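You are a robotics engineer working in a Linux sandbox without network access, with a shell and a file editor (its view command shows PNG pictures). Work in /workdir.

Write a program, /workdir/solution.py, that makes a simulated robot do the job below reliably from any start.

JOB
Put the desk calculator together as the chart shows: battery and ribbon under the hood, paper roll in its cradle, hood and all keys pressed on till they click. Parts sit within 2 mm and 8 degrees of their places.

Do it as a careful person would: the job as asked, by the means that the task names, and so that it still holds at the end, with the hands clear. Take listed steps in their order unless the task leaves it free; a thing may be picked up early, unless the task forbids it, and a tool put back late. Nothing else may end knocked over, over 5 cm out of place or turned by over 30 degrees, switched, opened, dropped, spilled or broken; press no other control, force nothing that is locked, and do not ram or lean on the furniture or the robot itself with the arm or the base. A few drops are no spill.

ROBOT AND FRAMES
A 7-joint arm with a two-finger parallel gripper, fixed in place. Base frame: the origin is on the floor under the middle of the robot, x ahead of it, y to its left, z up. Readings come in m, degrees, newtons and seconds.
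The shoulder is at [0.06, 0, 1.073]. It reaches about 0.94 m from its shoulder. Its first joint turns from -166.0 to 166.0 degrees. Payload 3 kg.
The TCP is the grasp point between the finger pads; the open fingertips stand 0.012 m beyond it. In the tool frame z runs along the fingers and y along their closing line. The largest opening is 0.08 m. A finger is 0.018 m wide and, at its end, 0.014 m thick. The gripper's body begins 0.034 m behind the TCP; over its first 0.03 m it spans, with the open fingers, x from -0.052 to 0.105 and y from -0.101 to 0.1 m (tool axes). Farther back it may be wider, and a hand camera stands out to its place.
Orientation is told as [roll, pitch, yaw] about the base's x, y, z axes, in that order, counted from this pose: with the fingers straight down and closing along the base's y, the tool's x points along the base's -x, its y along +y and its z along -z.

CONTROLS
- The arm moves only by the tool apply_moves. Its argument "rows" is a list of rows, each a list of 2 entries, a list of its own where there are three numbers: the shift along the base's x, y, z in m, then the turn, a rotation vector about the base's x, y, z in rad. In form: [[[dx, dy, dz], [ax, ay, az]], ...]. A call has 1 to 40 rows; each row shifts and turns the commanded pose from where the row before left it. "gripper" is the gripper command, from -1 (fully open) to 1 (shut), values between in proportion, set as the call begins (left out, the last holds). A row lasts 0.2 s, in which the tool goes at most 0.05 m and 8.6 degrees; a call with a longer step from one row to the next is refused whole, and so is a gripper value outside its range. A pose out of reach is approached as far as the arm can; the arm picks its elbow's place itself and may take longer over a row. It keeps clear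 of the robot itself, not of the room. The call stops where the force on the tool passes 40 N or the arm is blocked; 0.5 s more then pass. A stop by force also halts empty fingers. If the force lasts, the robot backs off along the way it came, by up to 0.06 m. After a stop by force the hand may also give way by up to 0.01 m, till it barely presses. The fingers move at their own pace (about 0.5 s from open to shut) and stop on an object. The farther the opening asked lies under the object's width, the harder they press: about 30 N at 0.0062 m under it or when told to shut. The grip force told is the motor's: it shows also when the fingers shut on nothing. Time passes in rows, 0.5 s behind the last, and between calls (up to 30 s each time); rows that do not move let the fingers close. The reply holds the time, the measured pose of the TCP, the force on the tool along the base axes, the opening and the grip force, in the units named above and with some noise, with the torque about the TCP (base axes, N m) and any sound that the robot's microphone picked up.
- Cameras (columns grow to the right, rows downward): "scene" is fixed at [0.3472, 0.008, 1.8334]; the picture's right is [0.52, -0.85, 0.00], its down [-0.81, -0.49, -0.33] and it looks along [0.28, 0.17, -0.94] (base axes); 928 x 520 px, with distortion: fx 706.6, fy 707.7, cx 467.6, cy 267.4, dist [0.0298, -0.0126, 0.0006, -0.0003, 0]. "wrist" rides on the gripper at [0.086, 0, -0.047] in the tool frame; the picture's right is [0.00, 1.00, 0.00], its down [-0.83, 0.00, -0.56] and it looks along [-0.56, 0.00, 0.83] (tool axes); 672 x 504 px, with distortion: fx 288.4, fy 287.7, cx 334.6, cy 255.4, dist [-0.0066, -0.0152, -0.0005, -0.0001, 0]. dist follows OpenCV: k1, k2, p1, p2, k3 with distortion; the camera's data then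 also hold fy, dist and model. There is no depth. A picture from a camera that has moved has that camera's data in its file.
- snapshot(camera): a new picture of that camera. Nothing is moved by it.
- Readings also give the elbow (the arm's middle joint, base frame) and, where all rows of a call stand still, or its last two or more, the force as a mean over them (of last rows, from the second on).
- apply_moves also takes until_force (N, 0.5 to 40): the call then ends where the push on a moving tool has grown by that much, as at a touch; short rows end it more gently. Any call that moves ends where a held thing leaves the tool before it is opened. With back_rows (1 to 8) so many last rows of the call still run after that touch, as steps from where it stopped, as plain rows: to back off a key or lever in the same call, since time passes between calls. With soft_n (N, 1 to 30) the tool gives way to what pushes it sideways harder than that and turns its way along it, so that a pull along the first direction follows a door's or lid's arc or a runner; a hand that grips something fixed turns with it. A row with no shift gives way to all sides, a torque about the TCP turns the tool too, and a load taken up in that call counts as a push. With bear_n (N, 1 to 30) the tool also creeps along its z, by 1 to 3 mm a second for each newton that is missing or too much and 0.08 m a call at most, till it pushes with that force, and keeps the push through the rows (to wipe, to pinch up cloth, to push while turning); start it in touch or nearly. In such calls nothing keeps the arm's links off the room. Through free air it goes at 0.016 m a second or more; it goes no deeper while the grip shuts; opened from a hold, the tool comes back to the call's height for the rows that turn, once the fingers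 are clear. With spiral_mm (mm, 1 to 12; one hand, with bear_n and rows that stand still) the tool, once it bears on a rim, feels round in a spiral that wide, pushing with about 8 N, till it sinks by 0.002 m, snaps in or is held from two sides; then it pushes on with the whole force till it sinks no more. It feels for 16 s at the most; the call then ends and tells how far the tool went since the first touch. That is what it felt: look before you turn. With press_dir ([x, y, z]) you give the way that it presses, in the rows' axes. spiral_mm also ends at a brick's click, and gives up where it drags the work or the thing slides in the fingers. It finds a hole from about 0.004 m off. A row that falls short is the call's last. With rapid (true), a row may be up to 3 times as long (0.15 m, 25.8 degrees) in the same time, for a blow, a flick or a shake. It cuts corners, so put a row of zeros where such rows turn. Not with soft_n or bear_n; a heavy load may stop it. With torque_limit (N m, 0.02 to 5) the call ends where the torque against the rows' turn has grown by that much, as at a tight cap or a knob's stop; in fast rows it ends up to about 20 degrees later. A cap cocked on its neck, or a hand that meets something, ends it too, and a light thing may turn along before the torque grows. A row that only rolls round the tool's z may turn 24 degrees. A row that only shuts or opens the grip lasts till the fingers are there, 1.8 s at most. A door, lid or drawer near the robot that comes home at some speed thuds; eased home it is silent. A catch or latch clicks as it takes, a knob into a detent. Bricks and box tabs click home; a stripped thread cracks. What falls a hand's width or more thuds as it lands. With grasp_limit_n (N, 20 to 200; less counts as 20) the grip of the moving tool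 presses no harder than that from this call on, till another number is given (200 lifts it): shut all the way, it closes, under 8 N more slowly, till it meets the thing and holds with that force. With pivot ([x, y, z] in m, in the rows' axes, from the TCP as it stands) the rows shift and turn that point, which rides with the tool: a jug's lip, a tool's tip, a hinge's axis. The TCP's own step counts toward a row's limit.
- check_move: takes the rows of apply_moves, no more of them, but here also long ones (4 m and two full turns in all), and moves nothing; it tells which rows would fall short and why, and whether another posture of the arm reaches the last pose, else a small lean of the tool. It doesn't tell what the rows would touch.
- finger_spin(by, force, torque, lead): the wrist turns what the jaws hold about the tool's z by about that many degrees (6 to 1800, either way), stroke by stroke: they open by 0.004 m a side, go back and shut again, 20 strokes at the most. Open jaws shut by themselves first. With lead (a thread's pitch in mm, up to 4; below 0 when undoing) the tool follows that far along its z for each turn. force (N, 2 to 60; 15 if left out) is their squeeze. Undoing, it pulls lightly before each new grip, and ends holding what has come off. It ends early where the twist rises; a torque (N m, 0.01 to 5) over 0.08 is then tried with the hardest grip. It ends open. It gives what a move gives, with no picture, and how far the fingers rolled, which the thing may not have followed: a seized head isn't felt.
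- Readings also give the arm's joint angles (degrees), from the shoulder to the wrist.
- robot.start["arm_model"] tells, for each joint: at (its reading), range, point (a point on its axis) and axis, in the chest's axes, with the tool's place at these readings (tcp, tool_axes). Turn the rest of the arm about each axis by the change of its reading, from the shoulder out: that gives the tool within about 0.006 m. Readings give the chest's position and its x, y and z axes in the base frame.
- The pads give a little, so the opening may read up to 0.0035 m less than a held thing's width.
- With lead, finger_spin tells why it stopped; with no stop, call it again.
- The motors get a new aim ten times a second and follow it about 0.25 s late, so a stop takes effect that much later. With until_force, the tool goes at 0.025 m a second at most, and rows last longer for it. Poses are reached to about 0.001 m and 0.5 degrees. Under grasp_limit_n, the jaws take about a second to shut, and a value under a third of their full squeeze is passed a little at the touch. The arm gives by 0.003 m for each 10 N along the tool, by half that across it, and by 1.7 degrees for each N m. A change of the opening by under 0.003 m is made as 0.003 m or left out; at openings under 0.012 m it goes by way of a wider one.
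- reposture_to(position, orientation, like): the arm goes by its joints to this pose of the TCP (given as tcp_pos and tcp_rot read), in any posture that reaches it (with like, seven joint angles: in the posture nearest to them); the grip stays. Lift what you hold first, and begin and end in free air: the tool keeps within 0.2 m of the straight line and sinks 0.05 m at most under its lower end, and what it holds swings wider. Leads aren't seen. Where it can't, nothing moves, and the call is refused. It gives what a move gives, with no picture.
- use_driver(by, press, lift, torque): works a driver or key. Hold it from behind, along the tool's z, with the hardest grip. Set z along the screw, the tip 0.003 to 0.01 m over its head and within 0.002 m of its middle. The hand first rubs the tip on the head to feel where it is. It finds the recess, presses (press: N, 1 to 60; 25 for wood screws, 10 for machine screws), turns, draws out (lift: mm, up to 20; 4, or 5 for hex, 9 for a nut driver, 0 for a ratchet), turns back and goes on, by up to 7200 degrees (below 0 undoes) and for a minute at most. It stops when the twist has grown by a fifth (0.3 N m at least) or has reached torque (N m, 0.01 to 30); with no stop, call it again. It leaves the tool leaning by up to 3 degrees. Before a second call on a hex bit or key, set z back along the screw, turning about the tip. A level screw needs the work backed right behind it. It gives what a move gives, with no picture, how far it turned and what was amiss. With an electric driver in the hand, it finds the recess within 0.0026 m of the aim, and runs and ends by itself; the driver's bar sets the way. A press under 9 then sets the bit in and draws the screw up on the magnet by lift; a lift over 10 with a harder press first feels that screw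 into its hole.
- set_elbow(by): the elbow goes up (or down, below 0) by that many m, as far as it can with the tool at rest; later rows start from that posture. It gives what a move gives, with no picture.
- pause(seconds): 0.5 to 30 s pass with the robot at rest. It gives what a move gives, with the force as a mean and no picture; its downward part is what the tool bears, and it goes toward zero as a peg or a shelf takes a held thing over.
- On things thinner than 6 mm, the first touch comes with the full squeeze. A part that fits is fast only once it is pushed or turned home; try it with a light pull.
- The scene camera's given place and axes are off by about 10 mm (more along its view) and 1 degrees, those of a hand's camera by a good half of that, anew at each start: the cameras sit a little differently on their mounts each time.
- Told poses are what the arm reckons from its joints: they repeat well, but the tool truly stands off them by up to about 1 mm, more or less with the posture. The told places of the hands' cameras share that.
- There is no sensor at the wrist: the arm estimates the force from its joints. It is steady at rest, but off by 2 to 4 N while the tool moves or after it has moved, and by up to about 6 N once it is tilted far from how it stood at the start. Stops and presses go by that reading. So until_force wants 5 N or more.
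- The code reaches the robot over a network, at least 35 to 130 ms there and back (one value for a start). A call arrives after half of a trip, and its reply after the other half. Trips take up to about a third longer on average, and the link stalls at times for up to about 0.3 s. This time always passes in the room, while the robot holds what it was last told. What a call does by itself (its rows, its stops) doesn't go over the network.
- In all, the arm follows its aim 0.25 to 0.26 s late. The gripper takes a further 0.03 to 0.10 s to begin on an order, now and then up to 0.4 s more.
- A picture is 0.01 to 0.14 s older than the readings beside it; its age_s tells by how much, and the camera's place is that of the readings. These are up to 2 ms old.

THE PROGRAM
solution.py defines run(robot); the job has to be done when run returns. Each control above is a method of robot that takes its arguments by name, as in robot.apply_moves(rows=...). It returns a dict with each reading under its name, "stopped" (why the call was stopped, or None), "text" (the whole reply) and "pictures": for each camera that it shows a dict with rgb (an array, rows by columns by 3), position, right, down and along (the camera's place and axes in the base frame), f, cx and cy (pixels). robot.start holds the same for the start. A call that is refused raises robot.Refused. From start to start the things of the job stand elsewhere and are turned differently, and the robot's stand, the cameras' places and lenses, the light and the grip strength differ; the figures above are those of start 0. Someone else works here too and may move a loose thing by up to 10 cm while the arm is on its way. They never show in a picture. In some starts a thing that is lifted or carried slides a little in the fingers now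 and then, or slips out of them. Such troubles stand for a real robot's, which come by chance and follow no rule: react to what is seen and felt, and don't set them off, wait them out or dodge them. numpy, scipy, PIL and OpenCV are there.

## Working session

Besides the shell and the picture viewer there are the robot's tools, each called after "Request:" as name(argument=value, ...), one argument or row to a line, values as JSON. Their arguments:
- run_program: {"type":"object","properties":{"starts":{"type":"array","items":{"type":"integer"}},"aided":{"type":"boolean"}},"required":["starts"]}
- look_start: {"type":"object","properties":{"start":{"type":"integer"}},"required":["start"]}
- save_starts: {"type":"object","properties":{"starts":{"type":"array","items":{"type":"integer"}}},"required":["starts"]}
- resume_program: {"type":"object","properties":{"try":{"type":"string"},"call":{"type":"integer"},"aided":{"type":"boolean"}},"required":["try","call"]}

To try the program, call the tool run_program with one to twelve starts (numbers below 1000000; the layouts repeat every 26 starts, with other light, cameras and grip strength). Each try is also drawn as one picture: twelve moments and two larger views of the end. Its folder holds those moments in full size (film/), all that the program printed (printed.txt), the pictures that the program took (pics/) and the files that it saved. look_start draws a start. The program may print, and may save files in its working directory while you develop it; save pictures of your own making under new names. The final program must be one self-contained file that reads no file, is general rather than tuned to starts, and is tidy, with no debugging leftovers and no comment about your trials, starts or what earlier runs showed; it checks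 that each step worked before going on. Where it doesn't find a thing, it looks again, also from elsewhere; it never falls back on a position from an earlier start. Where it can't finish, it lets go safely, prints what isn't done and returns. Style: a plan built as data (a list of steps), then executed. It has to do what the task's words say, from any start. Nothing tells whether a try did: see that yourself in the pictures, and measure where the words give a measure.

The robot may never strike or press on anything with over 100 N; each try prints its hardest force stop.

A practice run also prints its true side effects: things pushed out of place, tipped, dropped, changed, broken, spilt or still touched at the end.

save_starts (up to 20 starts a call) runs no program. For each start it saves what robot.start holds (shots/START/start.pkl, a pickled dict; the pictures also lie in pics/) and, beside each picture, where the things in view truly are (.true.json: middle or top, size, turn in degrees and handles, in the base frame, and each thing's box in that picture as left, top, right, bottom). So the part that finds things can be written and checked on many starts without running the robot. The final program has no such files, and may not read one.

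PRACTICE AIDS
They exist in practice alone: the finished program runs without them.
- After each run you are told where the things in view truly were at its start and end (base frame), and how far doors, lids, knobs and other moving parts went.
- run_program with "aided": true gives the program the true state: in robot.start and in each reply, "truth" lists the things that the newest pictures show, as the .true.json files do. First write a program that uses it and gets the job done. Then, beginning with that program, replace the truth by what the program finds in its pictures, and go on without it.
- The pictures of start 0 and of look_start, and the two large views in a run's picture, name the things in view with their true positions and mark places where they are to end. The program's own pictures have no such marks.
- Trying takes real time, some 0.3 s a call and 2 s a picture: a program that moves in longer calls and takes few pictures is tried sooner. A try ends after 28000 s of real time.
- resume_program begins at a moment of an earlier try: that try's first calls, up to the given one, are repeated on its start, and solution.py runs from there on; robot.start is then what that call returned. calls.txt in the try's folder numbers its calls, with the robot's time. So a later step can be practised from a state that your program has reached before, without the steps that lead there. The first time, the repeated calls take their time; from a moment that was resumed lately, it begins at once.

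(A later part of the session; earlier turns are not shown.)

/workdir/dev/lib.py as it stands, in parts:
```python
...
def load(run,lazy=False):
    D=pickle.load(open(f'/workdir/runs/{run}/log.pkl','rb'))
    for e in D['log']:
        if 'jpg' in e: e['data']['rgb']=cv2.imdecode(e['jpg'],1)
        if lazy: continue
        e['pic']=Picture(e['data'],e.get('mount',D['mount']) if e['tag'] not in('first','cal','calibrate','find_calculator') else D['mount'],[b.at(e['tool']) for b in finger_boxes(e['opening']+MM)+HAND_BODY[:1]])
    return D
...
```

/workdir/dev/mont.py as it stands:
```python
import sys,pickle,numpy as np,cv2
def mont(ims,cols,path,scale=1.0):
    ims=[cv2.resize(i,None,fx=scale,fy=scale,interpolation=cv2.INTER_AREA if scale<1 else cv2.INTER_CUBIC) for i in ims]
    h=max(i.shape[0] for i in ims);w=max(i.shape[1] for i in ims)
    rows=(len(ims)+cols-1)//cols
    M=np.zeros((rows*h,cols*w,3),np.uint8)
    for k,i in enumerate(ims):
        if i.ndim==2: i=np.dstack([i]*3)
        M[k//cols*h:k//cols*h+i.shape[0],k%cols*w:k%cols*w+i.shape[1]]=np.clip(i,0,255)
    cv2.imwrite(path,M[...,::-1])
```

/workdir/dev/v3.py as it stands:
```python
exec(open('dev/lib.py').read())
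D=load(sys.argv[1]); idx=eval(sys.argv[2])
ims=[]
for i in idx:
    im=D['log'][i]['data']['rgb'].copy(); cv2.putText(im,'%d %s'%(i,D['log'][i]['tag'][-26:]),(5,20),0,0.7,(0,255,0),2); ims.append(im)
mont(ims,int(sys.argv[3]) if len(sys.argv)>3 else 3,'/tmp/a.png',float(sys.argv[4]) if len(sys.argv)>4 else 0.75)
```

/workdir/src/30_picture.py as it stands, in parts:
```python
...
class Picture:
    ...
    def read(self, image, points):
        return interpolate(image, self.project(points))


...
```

Request:
run_program(
  starts=[1,2,3,4,5,6,7,8,10,11,12,14],
  aided=true,
)

```text
start 1: the program ran to its end; ended at 763 s after 465 calls; force stops 0; side effects: none; picture: runs/016_start1/film.png
truly, at the start (base frame, m): desk calculator middle [0.109, 0.673, 0.813], turned 87.0 degrees; block battery middle [0.533, 0.669, 0.789], turned 143.0 degrees; ribbon cassette middle [0.396, 0.692, 0.789], turned -5.0 degrees; calculator paper roll middle [-0.073, 0.743, 0.802], turned -4.0 degrees; seven keycap middle [0.27, 0.702, 0.787], turned -1.0 degrees; eight keycap middle [0.277, 0.639, 0.787], turned -125.0 degrees; nine keycap middle [0.096, 0.531, 0.787], turned 121.0 degrees; clear keycap middle [-0.086, 0.633, 0.787], turned -75.0 degrees; four keycap middle [0.283, 0.76, 0.787], turned 91.0 degrees; five keycap middle [-0.207, 0.56, 0.787], turned 44.0 degrees; six keycap middle [0.399, 0.554, 0.787], turned -50.0 degrees; subtotal keycap middle [0.345, 0.671, 0.787], turned -29.0 degrees; one keycap middle [0.234, 0.533, 0.787], turned -33.0 degrees; two keycap middle [0.415, 0.747, 0.787], turned 40.0 degrees; three keycap middle [-0.042, 0.617, 0.787], turned 119.0 degrees; add keycap middle [-0.201, 0.679, 0.787], turned -100.0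 degrees
truly, at the end (base frame, m): desk calculator middle [0.109, 0.669, 0.813], turned 87.0 degrees; block battery middle [0.178, 0.731, 0.825], turned 87.0 degrees; ribbon cassette middle [0.127, 0.734, 0.825], turned 87.0 degrees; calculator paper roll middle [0.047, 0.739, 0.842], turned -93.0 degrees; seven keycap middle [0.102, 0.59, 0.828], turned 87.0 degrees; eight keycap middle [0.103, 0.618, 0.828], turned 87.0 degrees; nine keycap middle [0.105, 0.646, 0.828], turned 86.0 degrees; clear keycap middle [0.106, 0.673, 0.828], turned 87.0 degrees; four keycap middle [0.13, 0.588, 0.828], turned 89.0 degrees; five keycap middle [0.131, 0.616, 0.828], turned 87.0 degrees; six keycap middle [0.133, 0.644, 0.828], turned 86.0 degrees; subtotal keycap middle [0.134, 0.672, 0.828], turned 86.0 degrees; one keycap middle [0.158, 0.586, 0.828], turned 86.0 degrees; two keycap middle [0.159, 0.614, 0.828], turned 84.0 degrees; three keycap middle [0.161, 0.642, 0.828], turned 86.0 degrees; add keycap middle [0.176, 0.669, 0.828], turned 86.0 degrees
fit the 00: the arm fell short of a pose
get clear: the arm fell short of a pose
fit the 00: the arm fell short of a pose
get clear: the arm fell short of a pose
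fit the 00: the arm fell short of a pose
get clear: the arm fell short of a pose
fit the 00: the arm fell short of a pose
get clear: the arm fell short of a pose
review []
The calculator is put together.
seated 18 real 876

start 2: the program ran to its end; ended at 754 s after 474 calls; force stops 0; side effects: none; picture: runs/016_start2/film.png
truly, at the start (base frame, m): desk calculator middle [0.583, 0.256, 0.813], turned 50.0 degrees; block battery middle [0.78, 0.213, 0.789], turned -35.0 degrees; ribbon cassette middle [0.687, 0.125, 0.789], turned 6.0 degrees; calculator paper roll middle [0.373, 0.423, 0.802], turned 31.0 degrees; seven keycap middle [0.294, 0.406, 0.787], turned -89.0 degrees; eight keycap middle [0.819, 0.005, 0.787], turned 27.0 degrees; nine keycap middle [0.461, 0.422, 0.787], turned -17.0 degrees; clear keycap middle [0.492, 0.491, 0.787], turned 139.0 degrees; four keycap middle [0.773, 0.097, 0.787], turned 96.0 degrees; five keycap middle [0.391, 0.31, 0.787], turned -179.0 degrees; six keycap middle [0.743, 0.058, 0.787], turned -165.0 degrees; subtotal keycap middle [0.692, 0.051, 0.787], turned -71.0 degrees; one keycap middle [0.398, 0.557, 0.787], turned -54.0 degrees; two keycap middle [0.912, 0.066, 0.787], turned 113.0 degrees; three keycap middle [0.44, 0.471, 0.787], turned 106.0 degrees; add keycap middle [0.327, 0.462, 0.787], turned -49.0 degrees
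truly, at the end (base frame, m): desk calculator middle [0.583, 0.256, 0.813], turned 50.0 degrees; block battery middle [0.675, 0.264, 0.825], turned 50.0 degrees; ribbon cassette middle [0.635, 0.298, 0.825], turned 50.0 degrees; calculator paper roll middle [0.575, 0.349, 0.842], turned 50.0 degrees; seven keycap middle [0.529, 0.197, 0.828], turned 50.0 degrees; eight keycap middle [0.547, 0.218, 0.828], turned 50.0 degrees; nine keycap middle [0.565, 0.24, 0.828], turned 50.0 degrees; clear keycap middle [0.583, 0.261, 0.828], turned 49.0 degrees; four keycap middle [0.55, 0.179, 0.828], turned 50.0 degrees; five keycap middle [0.568, 0.2, 0.828], turned 50.0 degrees; six keycap middle [0.586, 0.221, 0.828], turned 49.0 degrees; subtotal keycap middle [0.604, 0.243, 0.828], turned 53.0 degrees; one keycap middle [0.571, 0.161, 0.828], turned 50.0 degrees; two keycap middle [0.589, 0.182, 0.828], turned 50.0 degrees; three keycap middle [0.607, 0.203, 0.828], turned 50.0 degrees; add keycap middle [0.636, 0.216, 0.828], turned 50.0 degrees
review []
The calculator is put together.
seated 18 real 883

start 3: the program ran to its end; ended at 724 s after 452 calls; force stops 0; side effects: none; picture: runs/016_start3/film.png
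truly, at the start (base frame, m): desk calculator middle [0.544, 0.46, 0.813], turned -45.0 degrees; block battery middle [0.643, 0.247, 0.789], turned -180.0 degrees; ribbon cassette middle [0.81, 0.314, 0.789], turned -48.0 degrees; calculator paper roll middle [0.273, 0.711, 0.802], turned 152.0 degrees; seven keycap middle [0.415, 0.639, 0.787], turned -100.0 degrees; eight keycap middle [0.508, 0.622, 0.787], turned -96.0 degrees; nine keycap middle [0.34, 0.501, 0.787], turned -175.0 degrees; clear keycap middle [0.288, 0.57, 0.787], turned -133.0 degrees; four keycap middle [0.588, 0.291, 0.787], turned 104.0 degrees; five keycap middle [0.456, 0.687, 0.787], turned 97.0 degrees; six keycap middle [0.694, 0.359, 0.787], turned -151.0 degrees; subtotal keycap middle [0.749, 0.344, 0.787], turned -29.0 degrees; one keycap middle [0.501, 0.322, 0.787], turned -25.0 degrees; two keycap middle [0.885, 0.141, 0.787], turned 17.0 degrees; three keycap middle [0.349, 0.719, 0.787], turned -71.0 degrees; add keycap middle [0.404, 0.564, 0.787], turned -129.0 degrees
truly, at the end (base frame, m): desk calculator middle [0.545, 0.46, 0.813], turned -45.0 degrees; block battery middle [0.546, 0.367, 0.825], turned -45.0 degrees; ribbon cassette middle [0.582, 0.404, 0.825], turned -45.0 degrees; calculator paper roll middle [0.638, 0.46, 0.842], turned -45.0 degrees; seven keycap middle [0.49, 0.518, 0.828], turned -44.0 degrees; eight keycap middle [0.51, 0.499, 0.828], turned -45.0 degrees; nine keycap middle [0.53, 0.479, 0.828], turned -45.0 degrees; clear keycap middle [0.55, 0.459, 0.828], turned -45.0 degrees; four keycap middle [0.47, 0.499, 0.828], turned -46.0 degrees; five keycap middle [0.49, 0.479, 0.828], turned -48.0 degrees; six keycap middle [0.51, 0.459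, 0.828], turned -47.0 degrees; subtotal keycap middle [0.53, 0.439, 0.828], turned -45.0 degrees; one keycap middle [0.451, 0.479, 0.828], turned -45.0 degrees; two keycap middle [0.47, 0.459, 0.828], turned -41.0 degrees; three keycap middle [0.349, 0.719, 0.787], turned -71.0 degrees; add keycap middle [0.5, 0.409, 0.828], turned -45.0 degrees
fit the 3: the arm fell short of a pose
get clear: the arm fell short of a pose
fit the 3: the arm fell short of a pose
get clear: the arm fell short of a pose
fit the 3: the arm fell short of a pose
get clear: the arm fell short of a pose
fit the 3: the arm fell short of a pose
get clear: the arm fell short of a pose
review []
fit the 3: the arm fell short of a pose
get clear: the arm fell short of a pose
fit the 3: the arm fell short of a pose
get clear: the arm fell short of a pose
fit the 3: the arm fell short of a pose
get clear: the arm fell short of a pose
fit the 3: the arm fell short of a pose
get clear: the arm fell short of a pose
Not done: fit the 3
seated 17 real 801

start 4: the program ran to its end; ended at 742 s after 453 calls; force stops 0; side effects: none; picture: runs/016_start4/film.png
truly, at the start (base frame, m): desk calculator middle [0.459, 0.547, 0.813], turned -50.0 degrees; block battery middle [0.67, 0.368, 0.789], turned 171.0 degrees; ribbon cassette middle [0.62, 0.489, 0.789], turned 152.0 degrees; calculator paper roll middle [0.233, 0.798, 0.802], turned -68.0 degrees; seven keycap middle [0.366, 0.698, 0.787], turned -107.0 degrees; eight keycap middle [0.658, 0.451, 0.787], turned 106.0 degrees; nine keycap middle [0.189, 0.754, 0.787], turned 48.0 degrees; clear keycap middle [0.317, 0.636, 0.787], turned -106.0 degrees; four keycap middle [0.594, 0.341, 0.787], turned 128.0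 degrees; five keycap middle [0.328, 0.738, 0.787], turned -50.0 degrees; six keycap middle [0.547, 0.33, 0.787], turned 54.0 degrees; subtotal keycap middle [0.492, 0.377, 0.787], turned -31.0 degrees; one keycap middle [0.236, 0.657, 0.787], turned -79.0 degrees; two keycap middle [0.58, 0.428, 0.787], turned -144.0 degrees; three keycap middle [0.287, 0.661, 0.787], turned -48.0 degrees; add keycap middle [0.142, 0.697, 0.787], turned 41.0 degrees
truly, at the end (base frame, m): desk calculator middle [0.458, 0.543, 0.813], turned -49.0 degrees; block battery middle [0.451, 0.45, 0.825], turned -49.0 degrees; ribbon cassette middle [0.492, 0.484, 0.825], turned -49.0 degrees; calculator paper roll middle [0.551, 0.537, 0.842], turned 131.0 degrees; seven keycap middle [0.408, 0.605, 0.828], turned -49.0 degrees; eight keycap middle [0.426, 0.584, 0.828], turned -49.0 degrees; nine keycap middle [0.444, 0.563, 0.828], turned -49.0 degrees; clear keycap middle [0.463, 0.542, 0.828], turned -48.0 degrees; four keycap middle [0.387, 0.587, 0.828], turned -49.0 degrees; five keycap middle [0.405, 0.566, 0.828], turned -49.0 degrees; six keycap middle [0.423, 0.544, 0.828], turned -49.0 degrees; subtotal keycap middle [0.442, 0.523, 0.828], turned -49.0 degrees; one keycap middle [0.365, 0.568, 0.828], turned -49.0 degrees; two keycap middle [0.384, 0.547, 0.828], turned -47.0 degrees; three keycap middle [0.402, 0.526, 0.828], turned -49.0 degrees; add keycap middle [0.41, 0.496, 0.828], turned -49.0 degrees
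review []
The calculator is put together.
seated 18 real 877

start 5: the program ran to its end; ended at 811 s after 484 calls; force stops 0; side effects: none; picture: runs/016_start5/film.png
truly, at the start (base frame, m): desk calculator middle [0.651, 0.212, 0.813], turned -45.0 degrees; block battery middle [0.802, -0.005, 0.789], turned -50.0 degrees; ribbon cassette middle [0.904, 0.048, 0.789], turned 104.0 degrees; calculator paper roll middle [0.341, 0.419, 0.802], turned 51.0 degrees; seven keycap middle [0.442, 0.373, 0.787], turned 47.0 degrees; eight keycap middle [0.562, 0.312, 0.787], turned 45.0 degrees; nine keycap middle [0.417, 0.333, 0.787], turned -150.0 degrees; clear keycap middle [0.557, 0.456, 0.787], turned -2.0 degrees; four keycap middle [0.833, 0.065, 0.787], turned 3.0 degrees; five keycap middle [0.478, 0.342, 0.787], turned -55.0 degrees; six keycap middle [0.735, -0.022, 0.787], turned -100.0 degrees; subtotal keycap middle [0.806, 0.109, 0.787], turned 25.0 degrees; one keycap middle [0.391, 0.374, 0.787], turned 119.0 degrees; two keycap middle [0.824, 0.17, 0.787], turned 76.0 degrees; three keycap middle [0.515, 0.413, 0.787], turned -170.0 degrees; add keycap middle [0.488, 0.273, 0.787], turned 28.0 degrees
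truly, at the end (base frame, m): desk calculator middle [0.65, 0.212, 0.813], turned -45.0 degrees; block battery middle [0.651, 0.12, 0.825], turned -45.0 degrees; ribbon cassette middle [0.687, 0.156, 0.825], turned -45.0 degrees; calculator paper roll middle [0.744, 0.211, 0.842], turned -45.0 degrees; seven keycap middle [0.596, 0.27, 0.828], turned -45.0 degrees; eight keycap middle [0.616, 0.251, 0.828], turned -45.0 degrees; nine keycap middle [0.635, 0.231, 0.828], turned -45.0 degrees; clear keycap middle [0.655, 0.211, 0.828], turned -45.0 degrees; four keycap middle [0.576, 0.251, 0.828], turned -45.0 degrees; five keycap middle [0.596, 0.231, 0.828], turned -48.0 degrees; six keycap middle [0.616, 0.211, 0.828], turned -46.0 degrees; subtotal keycap middle [0.635, 0.191, 0.828], turned -44.0 degrees; one keycap middle [0.556, 0.231, 0.828], turned -45.0 degrees; two keycap middle [0.576, 0.211, 0.828], turned -44.0 degrees; three keycap middle [0.596, 0.191, 0.828], turned -45.0 degrees; add keycap middle [0.606, 0.162, 0.828], turned -47.0 degrees
fit the hood: a move was stopped: stopped in row 5: the held thing left the tool; the commanded pose is now the measured one
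fit the 1: a move was stopped: stopped in row 7: the held thing left the tool; the commanded pose is now the measured one
review []
The calculator is put together.
seated 18 real 922

start 6: the program ran to its end; ended at 1092 s after 690 calls; force stops 0; side effects: none; picture: runs/016_start6/film.png
truly, at the start (base frame, m): desk calculator middle [0.332, 0.389, 0.813], turned -45.0 degrees; block battery middle [0.491, 0.177, 0.789], turned 67.0 degrees; ribbon cassette middle [0.417, 0.267, 0.789], turned -122.0 degrees; calculator paper roll middle [0.147, 0.505, 0.802], turned 53.0 degrees; seven keycap middle [0.015, 0.553, 0.787], turned 165.0 degrees; eight keycap middle [0.519, 0.281, 0.787], turned -117.0 degrees; nine keycap middle [0.263, 0.524, 0.787], turned -84.0 degrees; clear keycap middle [0.088, 0.656, 0.787], turned 120.0 degrees; four keycap middle [0.533, 0.033, 0.787], turned -32.0 degrees; five keycap middle [0.177, 0.425, 0.787], turned -37.0 degrees; six keycap middle [0.586, 0.265, 0.787], turned 66.0 degrees; subtotal keycap middle [0.414, 0.16, 0.787], turned -154.0 degrees; one keycap middle [0.213, 0.636, 0.787], turned 117.0 degrees; two keycap middle [0.348, 0.215, 0.787], turned 62.0 degrees; three keycap middle [0.258, 0.596, 0.787], turned 58.0 degrees; add keycap middle [0.107, 0.577, 0.787], turned 105.0 degrees
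truly, at the end (base frame, m): desk calculator middle [0.333, 0.389, 0.813], turned -45.0 degrees; block battery middle [0.333, 0.296, 0.825], turned -45.0 degrees; ribbon cassette middle [0.37, 0.332, 0.825], turned -45.0 degrees; calculator paper roll middle [0.427, 0.388, 0.842], turned -45.0 degrees; seven keycap middle [0.278, 0.447, 0.828], turned -45.0 degrees; eight keycap middle [0.298, 0.428, 0.828], turned -45.0 degrees; nine keycap middle [0.318, 0.408, 0.828], turned -45.0 degrees; clear keycap middle [0.338, 0.388, 0.828], turned -45.0 degrees; four keycap middle [0.258, 0.428, 0.828], turned -45.0 degrees; five keycap middle [0.278, 0.408, 0.828], turned -45.0 degrees; six keycap middle [0.298, 0.388, 0.828], turned -47.0 degrees; subtotal keycap middle [0.318, 0.368, 0.828], turned -44.0 degrees; one keycap middle [0.239, 0.408, 0.828], turned -45.0 degrees; two keycap middle [0.258, 0.388, 0.828], turned -47.0 degrees; three keycap middle [0.278, 0.368, 0.828], turned -45.0 degrees; add keycap middle [0.288, 0.339, 0.828], turned -45.0 degrees
fit the 6: a move was stopped: stopped in row 11: the held thing left the tool; the commanded pose is now the measured one
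fit the 0: the 0 slid in the fingers
fit the 0: a move was stopped: stopped in row 15: the held thing left the tool; the commanded pose is now the measured one
get clear: the arm fell short of a pose
fit the 0: the arm fell short of a pose
fit the 0: the arm fell short of a pose
review []
fit the 0: the arm fell short of a pose
fit the 0: the arm fell short of a pose
fit the 0: the arm fell short of a pose
fit the 0: the arm fell short of a pose
Not done: fit the 0
seated 17 real 1132

start 7: the program ran to its end; ended at 763 s after 464 calls; force stops 0; side effects: none; picture: runs/016_start7/film.png
truly, at the start (base frame, m): desk calculator middle [0.615, 0.247, 0.813], turned -45.0 degrees; block battery middle [0.694, 0.031, 0.789], turned 72.0 degrees; ribbon cassette middle [0.79, 0.079, 0.789], turned -17.0 degrees; calculator paper roll middle [0.337, 0.49, 0.802], turned 112.0 degrees; seven keycap middle [0.434, 0.545, 0.787], turned -173.0 degrees; eight keycap middle [0.804, -0.032, 0.787], turned 109.0 degrees; nine keycap middle [0.445, 0.497, 0.787], turned -144.0 degrees; clear keycap middle [0.436, 0.319, 0.787], turned 44.0 degrees; four keycap middle [0.881, 0.09, 0.787], turned 174.0 degrees; five keycap middle [0.538, 0.376, 0.787], turned 18.0 degrees; six keycap middle [0.752, -0.056, 0.787], turned -82.0 degrees; subtotal keycap middle [0.693, 0.107, 0.787], turned -78.0 degrees; one keycap middle [0.37, 0.333, 0.787], turned 20.0 degrees; two keycap middle [0.757, 0.181, 0.787], turned -29.0 degrees; three keycap middle [0.48, 0.303, 0.787], turned 160.0 degrees; add keycap middle [0.564, 0.412, 0.787], turned 60.0 degrees
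truly, at the end (base frame, m): desk calculator middle [0.614, 0.246, 0.813], turned -45.0 degrees; block battery middle [0.616, 0.153, 0.825], turned -45.0 degrees; ribbon cassette middle [0.651, 0.191, 0.825], turned -45.0 degrees; calculator paper roll middle [0.707, 0.247, 0.842], turned -45.0 degrees; seven keycap middle [0.56, 0.304, 0.828], turned -45.0 degrees; eight keycap middle [0.579, 0.285, 0.828], turned -45.0 degrees; nine keycap middle [0.599, 0.265, 0.828], turned -45.0 degrees; clear keycap middle [0.619, 0.245, 0.828], turned -45.0 degrees; four keycap middle [0.54, 0.285, 0.828], turned -44.0 degrees; five keycap middle [0.56, 0.265, 0.828], turned -45.0 degrees; six keycap middle [0.58, 0.245, 0.828], turned -43.0 degrees; subtotal keycap middle [0.599, 0.225, 0.828], turned -42.0 degrees; one keycap middle [0.52, 0.265, 0.828], turned -45.0 degrees; two keycap middle [0.54, 0.245, 0.828], turned -45.0 degrees; three keycap middle [0.56, 0.225, 0.828], turned -45.0 degrees; add keycap middle [0.57, 0.196, 0.828], turned -40.0 degrees
fit the ADD: the arm fell short of a pose
review []
The calculator is put together.
seated 18 real 900

start 8: the program ran to its end; ended at 864 s after 589 calls; force stops 0; side effects: none; picture: runs/016_start8/film.png
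truly, at the start (base frame, m): desk calculator middle [0.474, 0.46, 0.813], turned -45.0 degrees; block battery middle [0.583, 0.297, 0.789], turned 142.0 degrees; ribbon cassette middle [0.628, 0.355, 0.789], turned -50.0 degrees; calculator paper roll middle [0.227, 0.705, 0.802], turned 113.0 degrees; seven keycap middle [0.281, 0.643, 0.787], turned -2.0 degrees; eight keycap middle [0.697, 0.372, 0.787], turned -78.0 degrees; nine keycap middle [0.352, 0.592, 0.787], turned -95.0 degrees; clear keycap middle [0.24, 0.612, 0.787], turned -173.0 degrees; four keycap middle [0.706, 0.319, 0.787], turned 124.0 degrees; five keycap middle [0.155, 0.636, 0.787], turned -15.0 degrees; six keycap middle [0.594, 0.232, 0.787], turned 35.0 degrees; subtotal keycap middle [0.57, 0.195, 0.787], turned -84.0 degrees; one keycap middle [0.177, 0.588, 0.787], turned 114.0 degrees; two keycap middle [0.807, 0.243, 0.787], turned -52.0 degrees; three keycap middle [0.289, 0.532, 0.787], turned -110.0 degrees; add keycap middle [0.347, 0.68, 0.787], turned 7.0 degrees
truly, at the end (base frame, m): desk calculator middle [0.474, 0.46, 0.813], turned -45.0 degrees; block battery middle [0.474, 0.366, 0.825], turned -45.0 degrees; ribbon cassette middle [0.511, 0.404, 0.825], turned -45.0 degrees; calculator paper roll middle [0.567, 0.46, 0.842], turned -45.0 degrees; eight keycap middle [0.697, 0.372, 0.787], turned -78.0 degrees; clear keycap middle [0.24, 0.612, 0.787], turned -173.0 degrees; four keycap middle [0.706, 0.319, 0.787], turned 124.0 degrees; five keycap middle [0.155, 0.636, 0.787], turned -15.0 degrees; six keycap middle [0.594, 0.232, 0.787], turned 35.0 degrees; subtotal keycap middle [0.57, 0.195, 0.787], turned -84.0 degrees; one keycap middle [0.177, 0.588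, 0.787], turned 114.0 degrees; two keycap middle [0.807, 0.243, 0.787], turned -52.0 degrees; three keycap middle [0.289, 0.532, 0.787], turned -110.0 degrees; zero keycap middle [0.778, 0.208, 0.787], turned -35.0 degrees; calculator hood middle [0.492, 0.385, 0.829], turned 135.0 degrees; postal scale tare key middle [0.988, 0.146, 0.81], slid to -0.0 (shut 0.0, open 0.002)
truly, parts that move: postal scale tare key slides from 0 (shut) to 2 (open) mm: -0 at the start, -0 to -0 on the way, -0 at the end
fit the roll: the arm fell short of a pose
fit the roll: parts could not be found
fit the roll: parts could not be found
fit the roll: parts could not be found
fit the roll: parts could not be found
fit the roll: parts could not be found
fit the roll: parts could not be found
fit the roll: parts could not be found
Not done: fit the roll; fit the 7; fit the 8; fit the 9; fit the C; fit the 4; fit the 5; fit the 6; fit the ST; fit the 1; fit the 2; fit the 3; fit the ADD; fit the 0; fit the 00; look the calculator over
seated 4 real 978

start 10: the program ran to its end; ended at 752 s after 459 calls; force stops 0; side effects: none; picture: runs/016_start10/film.png
truly, at the start (base frame, m): desk calculator middle [0.474, 0.46, 0.813], turned -45.0 degrees; block battery middle [0.624, 0.248, 0.789], turned 107.0 degrees; ribbon cassette middle [0.663, 0.396, 0.789], turned -62.0 degrees; calculator paper roll middle [0.192, 0.677, 0.802], turned -129.0 degrees; seven keycap middle [0.382, 0.561, 0.787], turned 99.0 degrees; eight keycap middle [0.591, 0.198, 0.787], turned -151.0 degrees; nine keycap middle [0.359, 0.644, 0.787], turned -135.0 degrees; clear keycap middle [0.287, 0.497, 0.787], turned 2.0 degrees; four keycap middle [0.602, 0.345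, 0.787], turned 164.0 degrees; five keycap middle [0.336, 0.6, 0.787], turned 94.0 degrees; six keycap middle [0.739, 0.34, 0.787], turned 55.0 degrees; subtotal keycap middle [0.702, 0.106, 0.787], turned -18.0 degrees; one keycap middle [0.314, 0.558, 0.787], turned -62.0 degrees; two keycap middle [0.754, 0.142, 0.787], turned 77.0 degrees; three keycap middle [0.407, 0.623, 0.787], turned 166.0 degrees; add keycap middle [0.215, 0.571, 0.787], turned -10.0 degrees
truly, at the end (base frame, m): desk calculator middle [0.474, 0.459, 0.813], turned -45.0 degrees; block battery middle [0.474, 0.366, 0.825], turned -44.0 degrees; ribbon cassette middle [0.511, 0.404, 0.825], turned -45.0 degrees; calculator paper roll middle [0.568, 0.459, 0.842], turned 135.0 degrees; seven keycap middle [0.419, 0.518, 0.828], turned -47.0 degrees; eight keycap middle [0.439, 0.498, 0.828], turned -43.0 degrees; nine keycap middle [0.459, 0.478, 0.828], turned -43.0 degrees; clear keycap middle [0.479, 0.459, 0.828], turned -45.0 degrees; four keycap middle [0.399, 0.498, 0.828], turned -47.0 degrees; five keycap middle [0.419, 0.478, 0.828], turned -45.0 degrees; six keycap middle [0.439, 0.458, 0.828], turned -43.0 degrees; subtotal keycap middle [0.459, 0.439, 0.828], turned -45.0 degrees; one keycap middle [0.38, 0.478, 0.828], turned -45.0 degrees; two keycap middle [0.399, 0.458, 0.828], turned -45.0 degrees; three keycap middle [0.419, 0.439, 0.828], turned -43.0 degrees; add keycap middle [0.429, 0.409, 0.828], turned -44.0 degrees
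fit the 4: the 4 does not go in
review []
The calculator is put together.
seated 18 real 866

start 11: the program ran to its end; ended at 1421 s after 991 calls; force stops 0; side effects: none; picture: runs/016_start11/film.png
truly, at the start (base frame, m): desk calculator middle [0.31, 0.56, 0.813], turned 0.0 degrees; block battery middle [0.556, 0.476, 0.789], turned -172.0 degrees; ribbon cassette middle [0.57, 0.658, 0.789], turned 2.0 degrees; calculator paper roll middle [-0.048, 0.58, 0.802], turned 123.0 degrees; seven keycap middle [0.142, 0.505, 0.787], turned 46.0 degrees; eight keycap middle [0.61, 0.59, 0.787], turned 2.0 degrees; nine keycap middle [0.112, 0.566, 0.787], turned 142.0 degrees; clear keycap middle [0.164, 0.668, 0.787], turned 123.0 degrees; four keycap middle [0.606, 0.528, 0.787], turned 10.0 degrees; five keycap middle [0.068, 0.515, 0.787], turned 37.0 degrees; six keycap middle [0.46, 0.658, 0.787], turned -17.0 degrees; subtotal keycap middle [0.537, 0.541, 0.787], turned 169.0 degrees; one keycap middle [0.475, 0.595, 0.787], turned 105.0 degrees; two keycap middle [0.493, 0.445, 0.787], turned 27.0 degrees; three keycap middle [0.166, 0.454, 0.787], turned 85.0 degrees; add keycap middle [0.052, 0.597, 0.787], turned -52.0 degrees
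truly, at the end (base frame, m): desk calculator middle [0.31, 0.559, 0.813], turned 0.0 degrees; block battery middle [0.376, 0.493, 0.825], turned 0.0 degrees; ribbon cassette middle [0.377, 0.545, 0.825], turned 0.0 degrees; calculator paper roll middle [0.377, 0.624, 0.842], turned 0.0 degrees; seven keycap middle [0.23, 0.562, 0.828], turned 0.0 degrees; eight keycap middle [0.258, 0.562, 0.828], turned 0.0 degrees; nine keycap middle [0.286, 0.562, 0.828], turned 0.0 degrees; four keycap middle [0.23, 0.534, 0.828], turned 0.0 degrees; five keycap middle [0.258, 0.534, 0.828], turned -1.0 degrees; six keycap middle [0.286, 0.534, 0.828], turned 0.0 degrees; subtotal keycap middle [0.314, 0.534, 0.828], turned -1.0 degrees; one keycap middle [0.23, 0.506, 0.828], turned 0.0 degrees; two keycap middle [0.258, 0.506, 0.828], turned 2.0 degrees; three keycap middle [0.286, 0.506, 0.828], turned -1.0 degrees; add keycap middle [0.314, 0.492, 0.828], turned 2.0 degrees; zero keycap middle [0.244, 0.478, 0.828], turned -1.0 degrees
fit the C: a move was stopped: stopped in row 14: the held thing left the tool; the commanded pose is now the measured one
get clear: parts could not be found
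fit the C: parts could not be found
fit the C: parts could not be found
fit the C: parts could not be found
review []
fit the C: parts could not be found
fit the C: parts could not be found
fit the C: parts could not be found
fit the C: parts could not be found
Not done: fit the C
seated 17 real 1473

start 12: the program ran to its end; ended at 123 s after 80 calls; force stops 0; side effects: none; picture: runs/016_start12/film.png
truly, at the start (base frame, m): desk calculator middle [0.474, 0.46, 0.813], turned -45.0 degrees; block battery middle [0.663, 0.285, 0.789], turned -149.0 degrees; ribbon cassette middle [0.762, 0.214, 0.789], turned 103.0 degrees; calculator paper roll middle [0.218, 0.636, 0.802], turned 157.0 degrees; seven keycap middle [0.29, 0.485, 0.787], turned -98.0 degrees; eight keycap middle [0.535, 0.316, 0.787], turned 33.0 degrees; nine keycap middle [0.352, 0.713, 0.787], turned -130.0 degrees; clear keycap middle [0.237, 0.527, 0.787], turned -83.0 degrees; four keycap middle [0.762, 0.131, 0.787], turned 91.0 degrees; five keycap middle [0.41, 0.598, 0.787], turned 27.0 degrees; six keycap middle [0.593, 0.316, 0.787], turned 147.0 degrees; subtotal keycap middle [0.633, 0.416, 0.787], turned -178.0 degrees; one keycap middle [0.37, 0.561, 0.787], turned -50.0 degrees; two keycap middle [0.771, 0.287, 0.787], turned -37.0 degrees; three keycap middle [0.27, 0.755, 0.787], turned -163.0 degrees; add keycap middle [0.287, 0.564, 0.787], turned -159.0 degrees
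truly, at the end (base frame, m): desk calculator middle [0.474, 0.46, 0.813], turned -45.0 degrees; block battery middle [0.475, 0.367, 0.825], turned -45.0 degrees; ribbon cassette middle [0.702, 0.255, 0.789], turned 105.0 degrees; calculator paper roll middle [0.218, 0.636, 0.802], turned 157.0 degrees; seven keycap middle [0.29, 0.485, 0.787], turned -98.0 degrees; eight keycap middle [0.535, 0.316, 0.787], turned 33.0 degrees; nine keycap middle [0.352, 0.713, 0.787], turned -130.0 degrees; clear keycap middle [0.237, 0.527, 0.787], turned -83.0 degrees; four keycap middle [0.762, 0.131, 0.787], turned 91.0 degrees; five keycap middle [0.41, 0.598, 0.787], turned 27.0 degrees; six keycap middle [0.593, 0.316, 0.787], turned 147.0 degrees; subtotal keycap middle [0.633, 0.416, 0.787], turned -178.0 degrees; one keycap middle [0.37, 0.561, 0.787], turned -50.0 degrees; two keycap middle [0.771, 0.287, 0.787], turned -37.0 degrees; three keycap middle [0.27, 0.755, 0.787], turned -163.0 degrees; add keycap middle [0.287, 0.564, 0.787], turned -159.0 degrees
fit the ribbon: the arm fell short of a pose
get clear: the arm fell short of a pose
fit the ribbon: the arm fell short of a pose
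get clear: the arm fell short of a pose
fit the ribbon: the arm fell short of a pose
get clear: the arm fell short of a pose
fit the ribbon: the arm fell short of a pose
get clear: the arm fell short of a pose
fit the ribbon: the arm fell short of a pose
get clear: the arm fell short of a pose
fit the ribbon: the arm fell short of a pose
get clear: the arm fell short of a pose
fit the ribbon: the arm fell short of a pose
get clear: the arm fell short of a pose
fit the ribbon: the arm fell short of a pose
get clear: the arm fell short of a pose
Not done: fit the ribbon; fit the hood; fit the roll; fit the 7; fit the 8; fit the 9; fit the C; fit the 4; fit the 5; fit the 6; fit the ST; fit the 1; fit the 2; fit the 3; fit the ADD; fit the 0; fit the 00; look the calculator over
seated 1 real 156

start 14: the program ran to its end; ended at 729 s after 426 calls; force stops 0; side effects: none; picture: runs/016_start14/film.png
truly, at the start (base frame, m): desk calculator middle [0.403, 0.46, 0.813], turned -45.0 degrees; block battery middle [0.585, 0.191, 0.789], turned 41.0 degrees; ribbon cassette middle [0.607, 0.244, 0.789], turned 26.0 degrees; calculator paper roll middle [0.286, 0.553, 0.802], turned 53.0 degrees; seven keycap middle [0.218, 0.537, 0.787], turned 107.0 degrees; eight keycap middle [0.578, 0.123, 0.787], turned -153.0 degrees; nine keycap middle [0.196, 0.735, 0.787], turned -106.0 degrees; clear keycap middle [0.142, 0.574, 0.787], turned 72.0 degrees; four keycap middle [0.525, 0.211, 0.787], turned -46.0 degrees; five keycap middle [0.295, 0.639, 0.787], turned -87.0 degrees; six keycap middle [0.691, 0.096, 0.787], turned -101.0 degrees; subtotal keycap middle [0.525, 0.378, 0.787], turned 159.0 degrees; one keycap middle [0.346,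 0.654, 0.787], turned -68.0 degrees; two keycap middle [0.489, 0.323, 0.787], turned 56.0 degrees; three keycap middle [0.233, 0.711, 0.787], turned -29.0 degrees; add keycap middle [0.199, 0.662, 0.787], turned -1.0 degrees
truly, at the end (base frame, m): desk calculator middle [0.403, 0.46, 0.813], turned -45.0 degrees; block battery middle [0.404, 0.367, 0.825], turned -45.0 degrees; ribbon cassette middle [0.441, 0.404, 0.825], turned -45.0 degrees; calculator paper roll middle [0.497, 0.459, 0.842], turned -45.0 degrees; seven keycap middle [0.349, 0.518, 0.828], turned -43.0 degrees; eight keycap middle [0.368, 0.499, 0.828], turned -45.0 degrees; nine keycap middle [0.388, 0.479, 0.828], turned -45.0 degrees; clear keycap middle [0.408, 0.459, 0.828], turned -43.0 degrees; four keycap middle [0.329, 0.499, 0.828], turned -45.0 degrees; five keycap middle [0.349, 0.479, 0.828], turned -48.0 degrees; six keycap middle [0.368, 0.459, 0.828], turned -43.0 degrees; subtotal keycap middle [0.388, 0.439, 0.828], turned -47.0 degrees; one keycap middle [0.309, 0.479, 0.828], turned -45.0 degrees; two keycap middle [0.329, 0.459, 0.828], turned -46.0 degrees; three keycap middle [0.349, 0.439, 0.828], turned -45.0 degrees; add keycap middle [0.359, 0.409, 0.828], turned -47.0 degrees
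review []
The calculator is put together.
seated 18 real 841
```

```bash
cd /workdir && for s in 1 3 6 7 8 12; do echo "== $s"; grep -n -m1 -B9 -A4 "fell short" runs/016_start$s/dev.txt | cut -c1-175; done; grep -c STRAIGHTEN runs/016_start*/dev.txt
```

```text
== 1
736-     -> fit_part ('[-0.00 -0.25 0.53 | -0.6 -0.3 0.1]', 1.0, 0.97)
737-     -> sits_right ('0', True)
738- install:00 real 823
739-  pick:00 real 823
740-   approach:00 real 823
741-   #430 t708 n19   [-191.68 3.09 259.46 | 0.0 0.0 -0.8] e(0.2 0.1 -0.7) w0.0 F(0 -0 1) q(47 38 -7)  
742-   #431 STRAIGHTEN [83.1, -9.3, 2.8, 134.3, 0.5, 55.1, -0.4] None
743-     -> plan_grip ('[0.00 0.00 21.10 | 0.0 0.0 0.0]', True, 31)
744-   #432 t713 n15 op31  [65.64 285.32 259.44 | -0.2 -0.2 12.6] e(-4.1 -3.7 138.1) w31.0 F(-0 0 0) q(105 10 9)  
745:     TROUBLE approach:00 the arm fell short of a pose
746-     TROUBLE pick:00 the arm fell short of a pose
747-     TROUBLE install:00 the arm fell short of a pose
748- recover real 829
749-   #433 t714 n2   [64.50 284.35 263.64 | -0.1 -0.3 12.6] e(-1.2 -1.0 -25.8) w31.0 F(-1 0 -1) q(105 10 9)  
== 3
613-     -> fit_part ('[0.13 0.15 0.03 | 1.0 1.4 3.8]', 0.95, 0.95)
614-     -> sits_right ('2', True)
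615- install:3 real 659
616-  pick:3 real 659
617-   approach:3 real 659
618-   #356 t579 n18   [-5.08 -186.81 260.10 | -0.1 0.2 88.3] e(-0.1 0.4 -0.1) w0.0 F(1 1 -0) q(87 -42 8)  
619-   #357 STRAIGHTEN [44.1, -9.4, -0.6, 134.1, -0.2, 55.4, 0.3] None
620-     -> plan_grip ('[0.00 0.00 21.10 | 0.0 0.0 90.0]', True, 31)
621-   #358 t584 n15 op31  [-301.82 65.15 259.60 | -0.0 0.2 64.2] e(7.8 -7.0 138.4) w31.0 F(-0 1 0) q(64 7 48)  
622:     TROUBLE approach:3 the arm fell short of a pose
623-     TROUBLE pick:3 the arm fell short of a pose
624-     TROUBLE install:3 the arm fell short of a pose
625- recover real 665
626-   #359 t585 n2   [-301.11 63.04 268.61 | -0.0 0.2 64.2] e(0.7 -2.1 -21.0) w31.0 F(1 0 0) q(64 7 48)  
== 6
787-   #451 t735 n37 op80  [-344.37 -40.05 140.02 | -0.1 0.0 -55.1] e(-0.2 -0.4 -0.1) w80.0 F(-1 0 2) q(47 46 -153)  
788-   #452 look 113
789-   #453 t737 n5 op80  [-347.30 -159.54 139.99 | -0.0 -0.3 -46.0] e(0.3 0.0 -0.4) w80.0 F(-1 -1 2) q(45 54 -156)  
790-   #454 look 114
791-   #455 t739 n6 op80  [-208.01 -163.37 140.73 | -0.1 -0.1 -56.6] e(-0.4 0.2 0.4) w80.0 F(-1 -1 2) q(35 56 -182)  
792-   #456 look 115
793-   #457 t741 n5 op80  [-203.53 -43.04 140.06 | 0.0 -0.3 -66.2] e(0.7 0.5 -0.0) w80.0 F(0 -1 1) q(26 52 -160)  
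794-   #458 look 116
795-   #459 t743 n8 op80  [-33.26 -224.73 140.49 | -0.1 0.1 -75.3] e(-3.9 3.9 0.1) w80.0 F(2 -0 2) q(25 61 -209)  
796:     TROUBLE survey:0 the arm fell short of a pose
797-     TROUBLE find:0 the arm fell short of a pose
798-     TROUBLE recover the arm fell short of a pose
799- install:0 real 844
800-  pick:0 real 844
== 7
673-     -> fit_calculator ('[-0.03 -0.10 0.51 | 0.0 0.0 -0.0]', 1.0, 48)
674-     -> fit_part ('[-0.28 0.91 0.46 | -1.3 0.1 0.6]', 0.77, 0.94)
675-   #402 t654 n1   [3.78 -75.31 74.70 | 0.2 19.9 89.9] e(0.5 0.2 0.1) w18.3 F(0 -1 1) q(15 8 -14)  
676-   #403 t657 n8  uf [3.57 -75.67 67.40 | 0.1 20.1 90.0] e(0.3 -0.1 2.3) w18.3 F(-0 -1 2) q(15 8 -14)  TOUCH  8: the force on the tool changed by
677-   #404 t674 n3  spiral [3.01 -78.37 62.61 | 0.1 19.6 89.6] e(-0.3 -2.8 -4.8) w18.3 F(1 -0 6) q(15 8 -13)  
678-   #405 t675 n2   [4.14 -78.37 62.81 | 0.3 20.1 89.5] e(1.1 -0.0 -2.3) w18.3 F(-8 6 1) q(15 8 -13)  
679-   #406 t677 n1 op25  [4.07 -78.58 62.81 | 0.3 20.2 89.5] e(1.1 -0.2 -2.3) w25.2 F(-0 -1 -0) q(15 8 -13)  
680-  press:ADD real 807
681-   #407 t678 n4   [8.81 -67.47 75.30 | 0.0 0.5 88.9] e(5.8 -0.5 -2.8) w25.2 F(0 -0 0) q(9 11 -18)  
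682:     TROUBLE press:ADD the arm fell short of a pose
683-     TROUBLE install:ADD the arm fell short of a pose
684- recover real 808
685-   #408 t679 n2   [8.71 -67.49 105.60 | 0.0 0.5 88.8] e(-0.1 -0.1 0.3) w25.2 F(0 0 -1) q(9 12 -19)  
686- install:ADD real 808
== 8
178-     -> fit_calculator ('[0.02 -0.02 0.00 | 0.0 0.0 -0.1]', 0.98, 40)
179-     -> fit_part ('[-0.31 0.45 0.09 | -2.5 -0.2 0.1]', 0.95, 0.31)
180-   #111 t188 n1   [65.29 66.28 100.71 | 0.2 -0.0 89.9] e(-0.1 0.2 -0.7) w56.5 F(0 -0 1) q(48 -7 -6)  
181-   #112 t192 n15  uf [65.42 66.11 81.91 | 0.4 -0.1 90.0] e(0.0 0.0 1.5) w56.5 F(-2 -2 6) q(48 -6 -6)  
182-   #113 t209 n3  spiral [64.30 62.01 82.62 | -0.1 -0.1 89.5] e(-1.1 -4.1 2.3) w56.5 F(-0 1 6) q(47 -6 -5)  
183-   #114 t210 n2   [64.30 62.01 82.62 | -0.1 -0.1 89.5] e(0.0 0.0 0.0) w56.5 F(8 -0 5) q(47 -6 -5)  
184-   #115 t212 n1 op64  [64.23 61.94 82.52 | -0.1 -0.0 89.5] e(-0.1 -0.1 -0.1) w63.4 F(2 1 0) q(47 -6 -5)  
185-  inspect:roll real 275
186-   #116 t213 n4   [61.56 60.86 134.22 | 0.1 0.2 89.5] e(-2.8 -1.2 -3.4) w63.4 F(-0 0 -0) q(47 -6 -4)  
187:     TROUBLE inspect:roll the arm fell short of a pose
188-     TROUBLE install:roll the arm fell short of a pose
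189- recover real 276
190-   #117 t214 n2   [61.70 61.04 164.22 | 0.1 0.2 89.5] e(0.1 0.1 -0.0) w63.4 F(0 1 1) q(47 -6 -4)  
191- install:roll real 276
== 12
90-     -> notice ribbon:0.96 0:0.75 4:0.69 6:0.77 2:0.95
91-   #60 t96 n6   [376.70 29.12 54.43 | 0.0 -0.3 -121.8] e(0.0 -0.2 -0.3) w40.8 F(2 0 -0) q(-5 31 -162)  
92-   #61 look 24
93-     -> examine ('ribbon', 0.44, '[0.80 0.27 0.02 | 0.1 -0.0 0.6]')
94-     -> examine ('ribbon', 0.0, '[-0.05 -0.09 0.07 | 0.0 -0.0 170.1]')
95-   #62 t103 n27   [7.07 -138.49 259.50 | 0.1 -0.0 92.7] e(0.0 0.3 -0.4) w40.8 F(1 1 -0) q(4 42 -8)  
96-   #63 STRAIGHTEN [45.6, -9.3, 2.2, 134.1, 0.3, 55.2, -0.1] None
97-     -> plan_grip ('[0.00 0.00 20.90 | 0.0 0.0 -90.0]', True, 41)
98-   #64 t108 n17 op41  [400.75 75.47 258.73 | 0.4 -0.0 58.8] e(-7.7 -4.7 138.0) w40.8 F(-1 0 -0) q(20 -10 1)  
99:     TROUBLE approach:ribbon the arm fell short of a pose
100-     TROUBLE pick:ribbon the arm fell short of a pose
101-     TROUBLE install:ribbon the arm fell short of a pose
102- recover real 147
103-   #65 t109 n2   [399.98 73.27 268.53 | 0.4 -0.1 58.8] e(-0.8 -2.2 -20.2) w40.8 F(-0 1 3) q(20 -10 1)  
runs/016_start1/dev.txt:4
runs/016_start10/dev.txt:6
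runs/016_start11/dev.txt:3
runs/016_start12/dev.txt:1
runs/016_start14/dev.txt:3
runs/016_start2/dev.txt:3
runs/016_start3/dev.txt:3
runs/016_start4/dev.txt:2
runs/016_start5/dev.txt:3
runs/016_start6/dev.txt:8
runs/016_start7/dev.txt:2
runs/016_start8/dev.txt:1
```

```bash
cd /workdir && for s in 5 6 11; do echo "== $s"; grep -n -B5 -A9 "left the tool" runs/016_start$s/dev.txt | grep -v TROUBLE | cut -c1-175; done
```

```text
== 5
151-   #94 t141 n1   [341.35 -62.74 52.28 | -0.2 0.1 65.0] e(0.5 0.3 0.6) w62.6 F(-0 -1 -2) q(-2 -6 -27)  
152-   #95 t143 n8  uf [340.94 -62.64 25.28 | -0.2 0.2 65.0] e(0.0 0.3 -0.4) w62.6 F(-1 -0 -0) q(-3 -5 -27)  
153-   #96 t144 n1 op0  [340.94 -62.64 25.38 | -0.2 0.2 65.0] e(0.0 0.3 -0.3) w51.1 F(-1 -0 -0) q(-3 -5 -27)  
154-     -> pick [-0.00 -0.31 24.39 | 0.0 0.0 -90.0] from [847.25 -73.51 780.61 | 0.0 -0.0 110.1]
155-  insert:hood real 177
156:   #97 t145 n18   [309.83 -60.31 96.19 | -0.2 -0.0 67.7] e(244.9 -20.6 12.8) w0.0 F(-1 -1 -2) q(-1 -5 -28)  stopped in row 5: the held thing left the tool; the commanded p
159- recover real 178
160-  find:hood real 178
161-   #98 t148 n8 op80  [309.50 -59.76 180.59 | -0.2 -0.4 41.2] e(-0.1 0.6 -0.3) w80.1 F(0 1 -2) q(2 -9 -3)  
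162-   #99 look 31
163-     -> notice 0:0.96 4:0.98 hood:0.73 ST:0.92 6:0.96
164- install:hood real 183
165-  pick:hood real 183
166-   approach:hood real 183
167-     -> plan_grip ('[0.00 0.00 24.70 | 0.0 0.0 -90.0]', True, 63)
--
542-   #312 t507 n1   [-299.60 -68.29 38.53 | -0.2 0.2 -105.9] e(-0.4 -0.2 0.0) w31.1 F(-1 -0 -1) q(21 25 -146)  
543-   #313 t508 n6  uf [-299.35 -68.00 21.53 | -0.2 0.2 -105.9] e(-0.1 0.1 0.0) w31.1 F(-1 -1 -1) q(23 23 -144)  
544-   #314 t509 n1 op0  [-299.35 -68.00 21.53 | -0.2 0.2 -105.9] e(-0.1 0.1 0.0) w17.8 F(-1 -1 -1) q(23 23 -144)  
545-     -> pick [-0.00 -0.09 21.10 | 0.0 0.0 90.0] from [390.17 374.27 780.60 | 0.0 0.0 119.2]
546-  insert:1 real 623
547:   #315 t511 n27   [-259.99 -66.02 86.86 | -0.4 -0.3 -134.7] e(-179.0 -12.9 0.8) w0.0 F(-1 -2 -0) q(17 26 -129)  stopped in row 7: the held thing left the tool; the comman
550- recover real 624
551-  find:1 real 624
552-   #316 t516 n24 op80  [-259.98 -66.05 180.46 | 0.3 -0.1 89.2] e(-0.1 0.0 0.1) w80.1 F(-0 -0 -2) q(17 27 -0)  
553-   #317 look 74
554-     -> notice 1:0.99 00:0.84 3:0.96 ADD:0.93
555- install:1 real 629
556-  pick:1 real 629
557-   approach:1 real 629
558-     -> plan_grip ('[0.00 0.00 21.10 | 0.0 0.0 90.0]', True, 31)
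== 6
433-   #249 t402 n1   [266.03 90.58 39.09 | 0.2 -0.2 111.5] e(-0.3 0.3 0.6) w31.0 F(-0 -0 1) q(45 -18 -52)  
434-   #250 t404 n6  uf [266.23 90.79 21.19 | 0.0 0.1 111.4] e(-0.1 0.6 -0.3) w31.0 F(-0 -1 1) q(45 -18 -52)  
435-   #251 t405 n1 op0  [266.23 90.79 21.39 | 0.0 0.1 111.4] e(-0.1 0.5 -0.1) w17.9 F(-0 -1 1) q(45 -18 -52)  
436-     -> pick [0.55 0.00 21.04 | 0.0 0.0 0.0] from [585.87 264.24 780.46 | 0.2 -0.0 66.7]
437-  insert:6 real 491
438:   #252 t408 n22   [133.58 37.85 109.10 | 0.0 -0.2 60.4] e(158.0 62.8 23.1) w0.0 F(1 -1 1) q(68 -28 17) thud stopped in row 11: the held thing left the tool; the commanded
441- recover real 494
442-  find:6 real 494
443-   #253 t410 n8 op80  [133.57 37.78 180.10 | -0.1 -0.1 83.9] e(-0.1 -0.1 0.2) w80.0 F(2 2 1) q(67 -28 -1)  
444-   #254 look 65
445-     -> notice 6:0.95
446- install:6 real 497
447-  pick:6 real 497
448-   approach:6 real 497
449-     -> plan_grip ('[-1.65 0.00 20.96 | -10.0 0.0 90.0]', False, 25)
--
744-   #419 t684 n1   [419.30 63.96 38.65 | 0.0 0.0 78.4] e(0.0 0.3 0.4) w58.9 F(1 -1 2) q(15 -3 -23)  
745-   #420 t686 n6  uf [419.44 64.06 21.65 | 0.1 0.0 78.2] e(0.2 0.4 0.4) w58.9 F(2 0 1) q(15 -2 -23)  
746-   #421 t687 n1 op0  [419.44 64.06 21.75 | 0.1 0.0 78.2] e(0.2 0.4 0.5) w46.0 F(2 0 1) q(15 -2 -23)  
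747-     -> pick [-0.00 -0.44 21.57 | 0.0 0.0 -90.0] from [675.40 137.51 780.53 | -0.0 -0.3 123.4]
748-  insert:0 real 795
749:   #422 t691 n33   [216.90 2.92 98.27 | -0.1 0.3 158.3] e(283.9 84.3 11.7) w0.0 F(-0 -0 1) q(14 15 -80)  stopped in row 15: the held thing left the tool; the commanded pos
752- recover real 798
753-  find:0 real 798
754-   #423 t694 n16 op80  [217.30 3.17 179.77 | -0.0 0.0 73.7] e(0.4 0.1 -0.1) w80.0 F(1 -1 1) q(12 17 -0)  
755-   #424 look 99
756-     -> notice 
757-   #425 t700 n25 op80  [217.22 2.96 179.77 | -0.2 0.3 -116.5] e(0.3 -0.1 -0.1) w80.0 F(-1 -1 1) q(14 15 -170)  
758-   #426 look 100
759-     -> notice 
760-   #427 t704 n14 op80  [216.87 2.47 179.97 | 0.0 -0.1 158.8] e(-0.1 -0.6 0.1) w80.0 F(-0 -2 0) q(13 16 -86)  
== 11
371-   #219 t364 n1   [-147.48 108.23 37.93 | -0.2 -0.5 109.0] e(0.2 0.0 -0.5) w35.0 F(0 1 2) q(77 4 -25)  
372-   #220 t366 n6  uf [-147.56 107.85 21.23 | -0.2 -0.4 109.0] e(0.2 -0.4 -0.2) w35.0 F(1 0 1) q(77 4 -25)  
373-   #221 t367 n1 op0  [-147.56 107.85 21.43 | -0.2 -0.5 109.0] e(0.2 -0.4 0.1) w17.8 F(1 0 1) q(77 4 -25)  
374-     -> pick [-0.40 0.11 21.15 | 0.0 0.0 -15.0] from [164.85 667.99 780.06 | 0.2 -0.0 123.3]
375-  set_down real 437
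376:   #222 t370 n16   [-166.06 93.95 41.99 | 0.4 -0.2 19.0] e(-0.3 -0.2 8.6) w0.0 F(1 1 -0) q(94 -12 56)  stopped in row 14: the held thing left the tool; the commanded pose 
379- recover real 440
380-  find:C real 440
381-   #223 t374 n15 op80  [-166.12 94.26 179.69 | -0.1 -0.1 83.0] e(0.1 0.5 -0.3) w80.1 F(1 -0 1) q(86 -4 -1)  
382-   #224 look 55
383-     -> notice ADD:0.95
384-   #225 t381 n26 op80  [-166.21 93.86 179.59 | 0.2 0.3 -107.2] e(-0.0 0.1 -0.4) w80.1 F(1 1 -0) q(63 22 -162)  
385-   #226 look 56
386-     -> notice 5:0.82 ADD:0.94
387-   #227 t386 n15 op80  [-166.01 93.86 179.89 | 0.0 -0.1 168.0] e(0.2 0.1 -0.1) w80.1 F(1 0 0) q(74 10 -82)  
```

```bash
cd /workdir && sed -i 's/D=load(sys.argv\[1\]); idx=eval(sys.argv\[2\])/D=load(sys.argv[1],True); idx=eval(sys.argv[2])/' dev/v3.py && cat > dev/v4.py <<'EOF'
# v4.py cols scale run:idx,idx ...
exec(open('dev/lib.py').read())
ims=[]
for a in sys.argv[3:]:
    run,idx=a.split(':'); D=load(run,True)
    for i in eval('['+idx+']'):
        im=D['log'][i]['data']['rgb'].copy(); cv2.putText(im,'%s %d %s'%(run[4:],i,D['log'][i]['tag'][-20:]),(5,20),0,0.7,(0,255,0),2); ims.append(im)
mont(ims,int(sys.argv[1]),'/tmp/a.png',float(sys.argv[2]))
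EOF
python3 dev/v4.py 3 0.9 016_start11:55,56,57 016_start6:99,100,101
```

```text
(no output)
```

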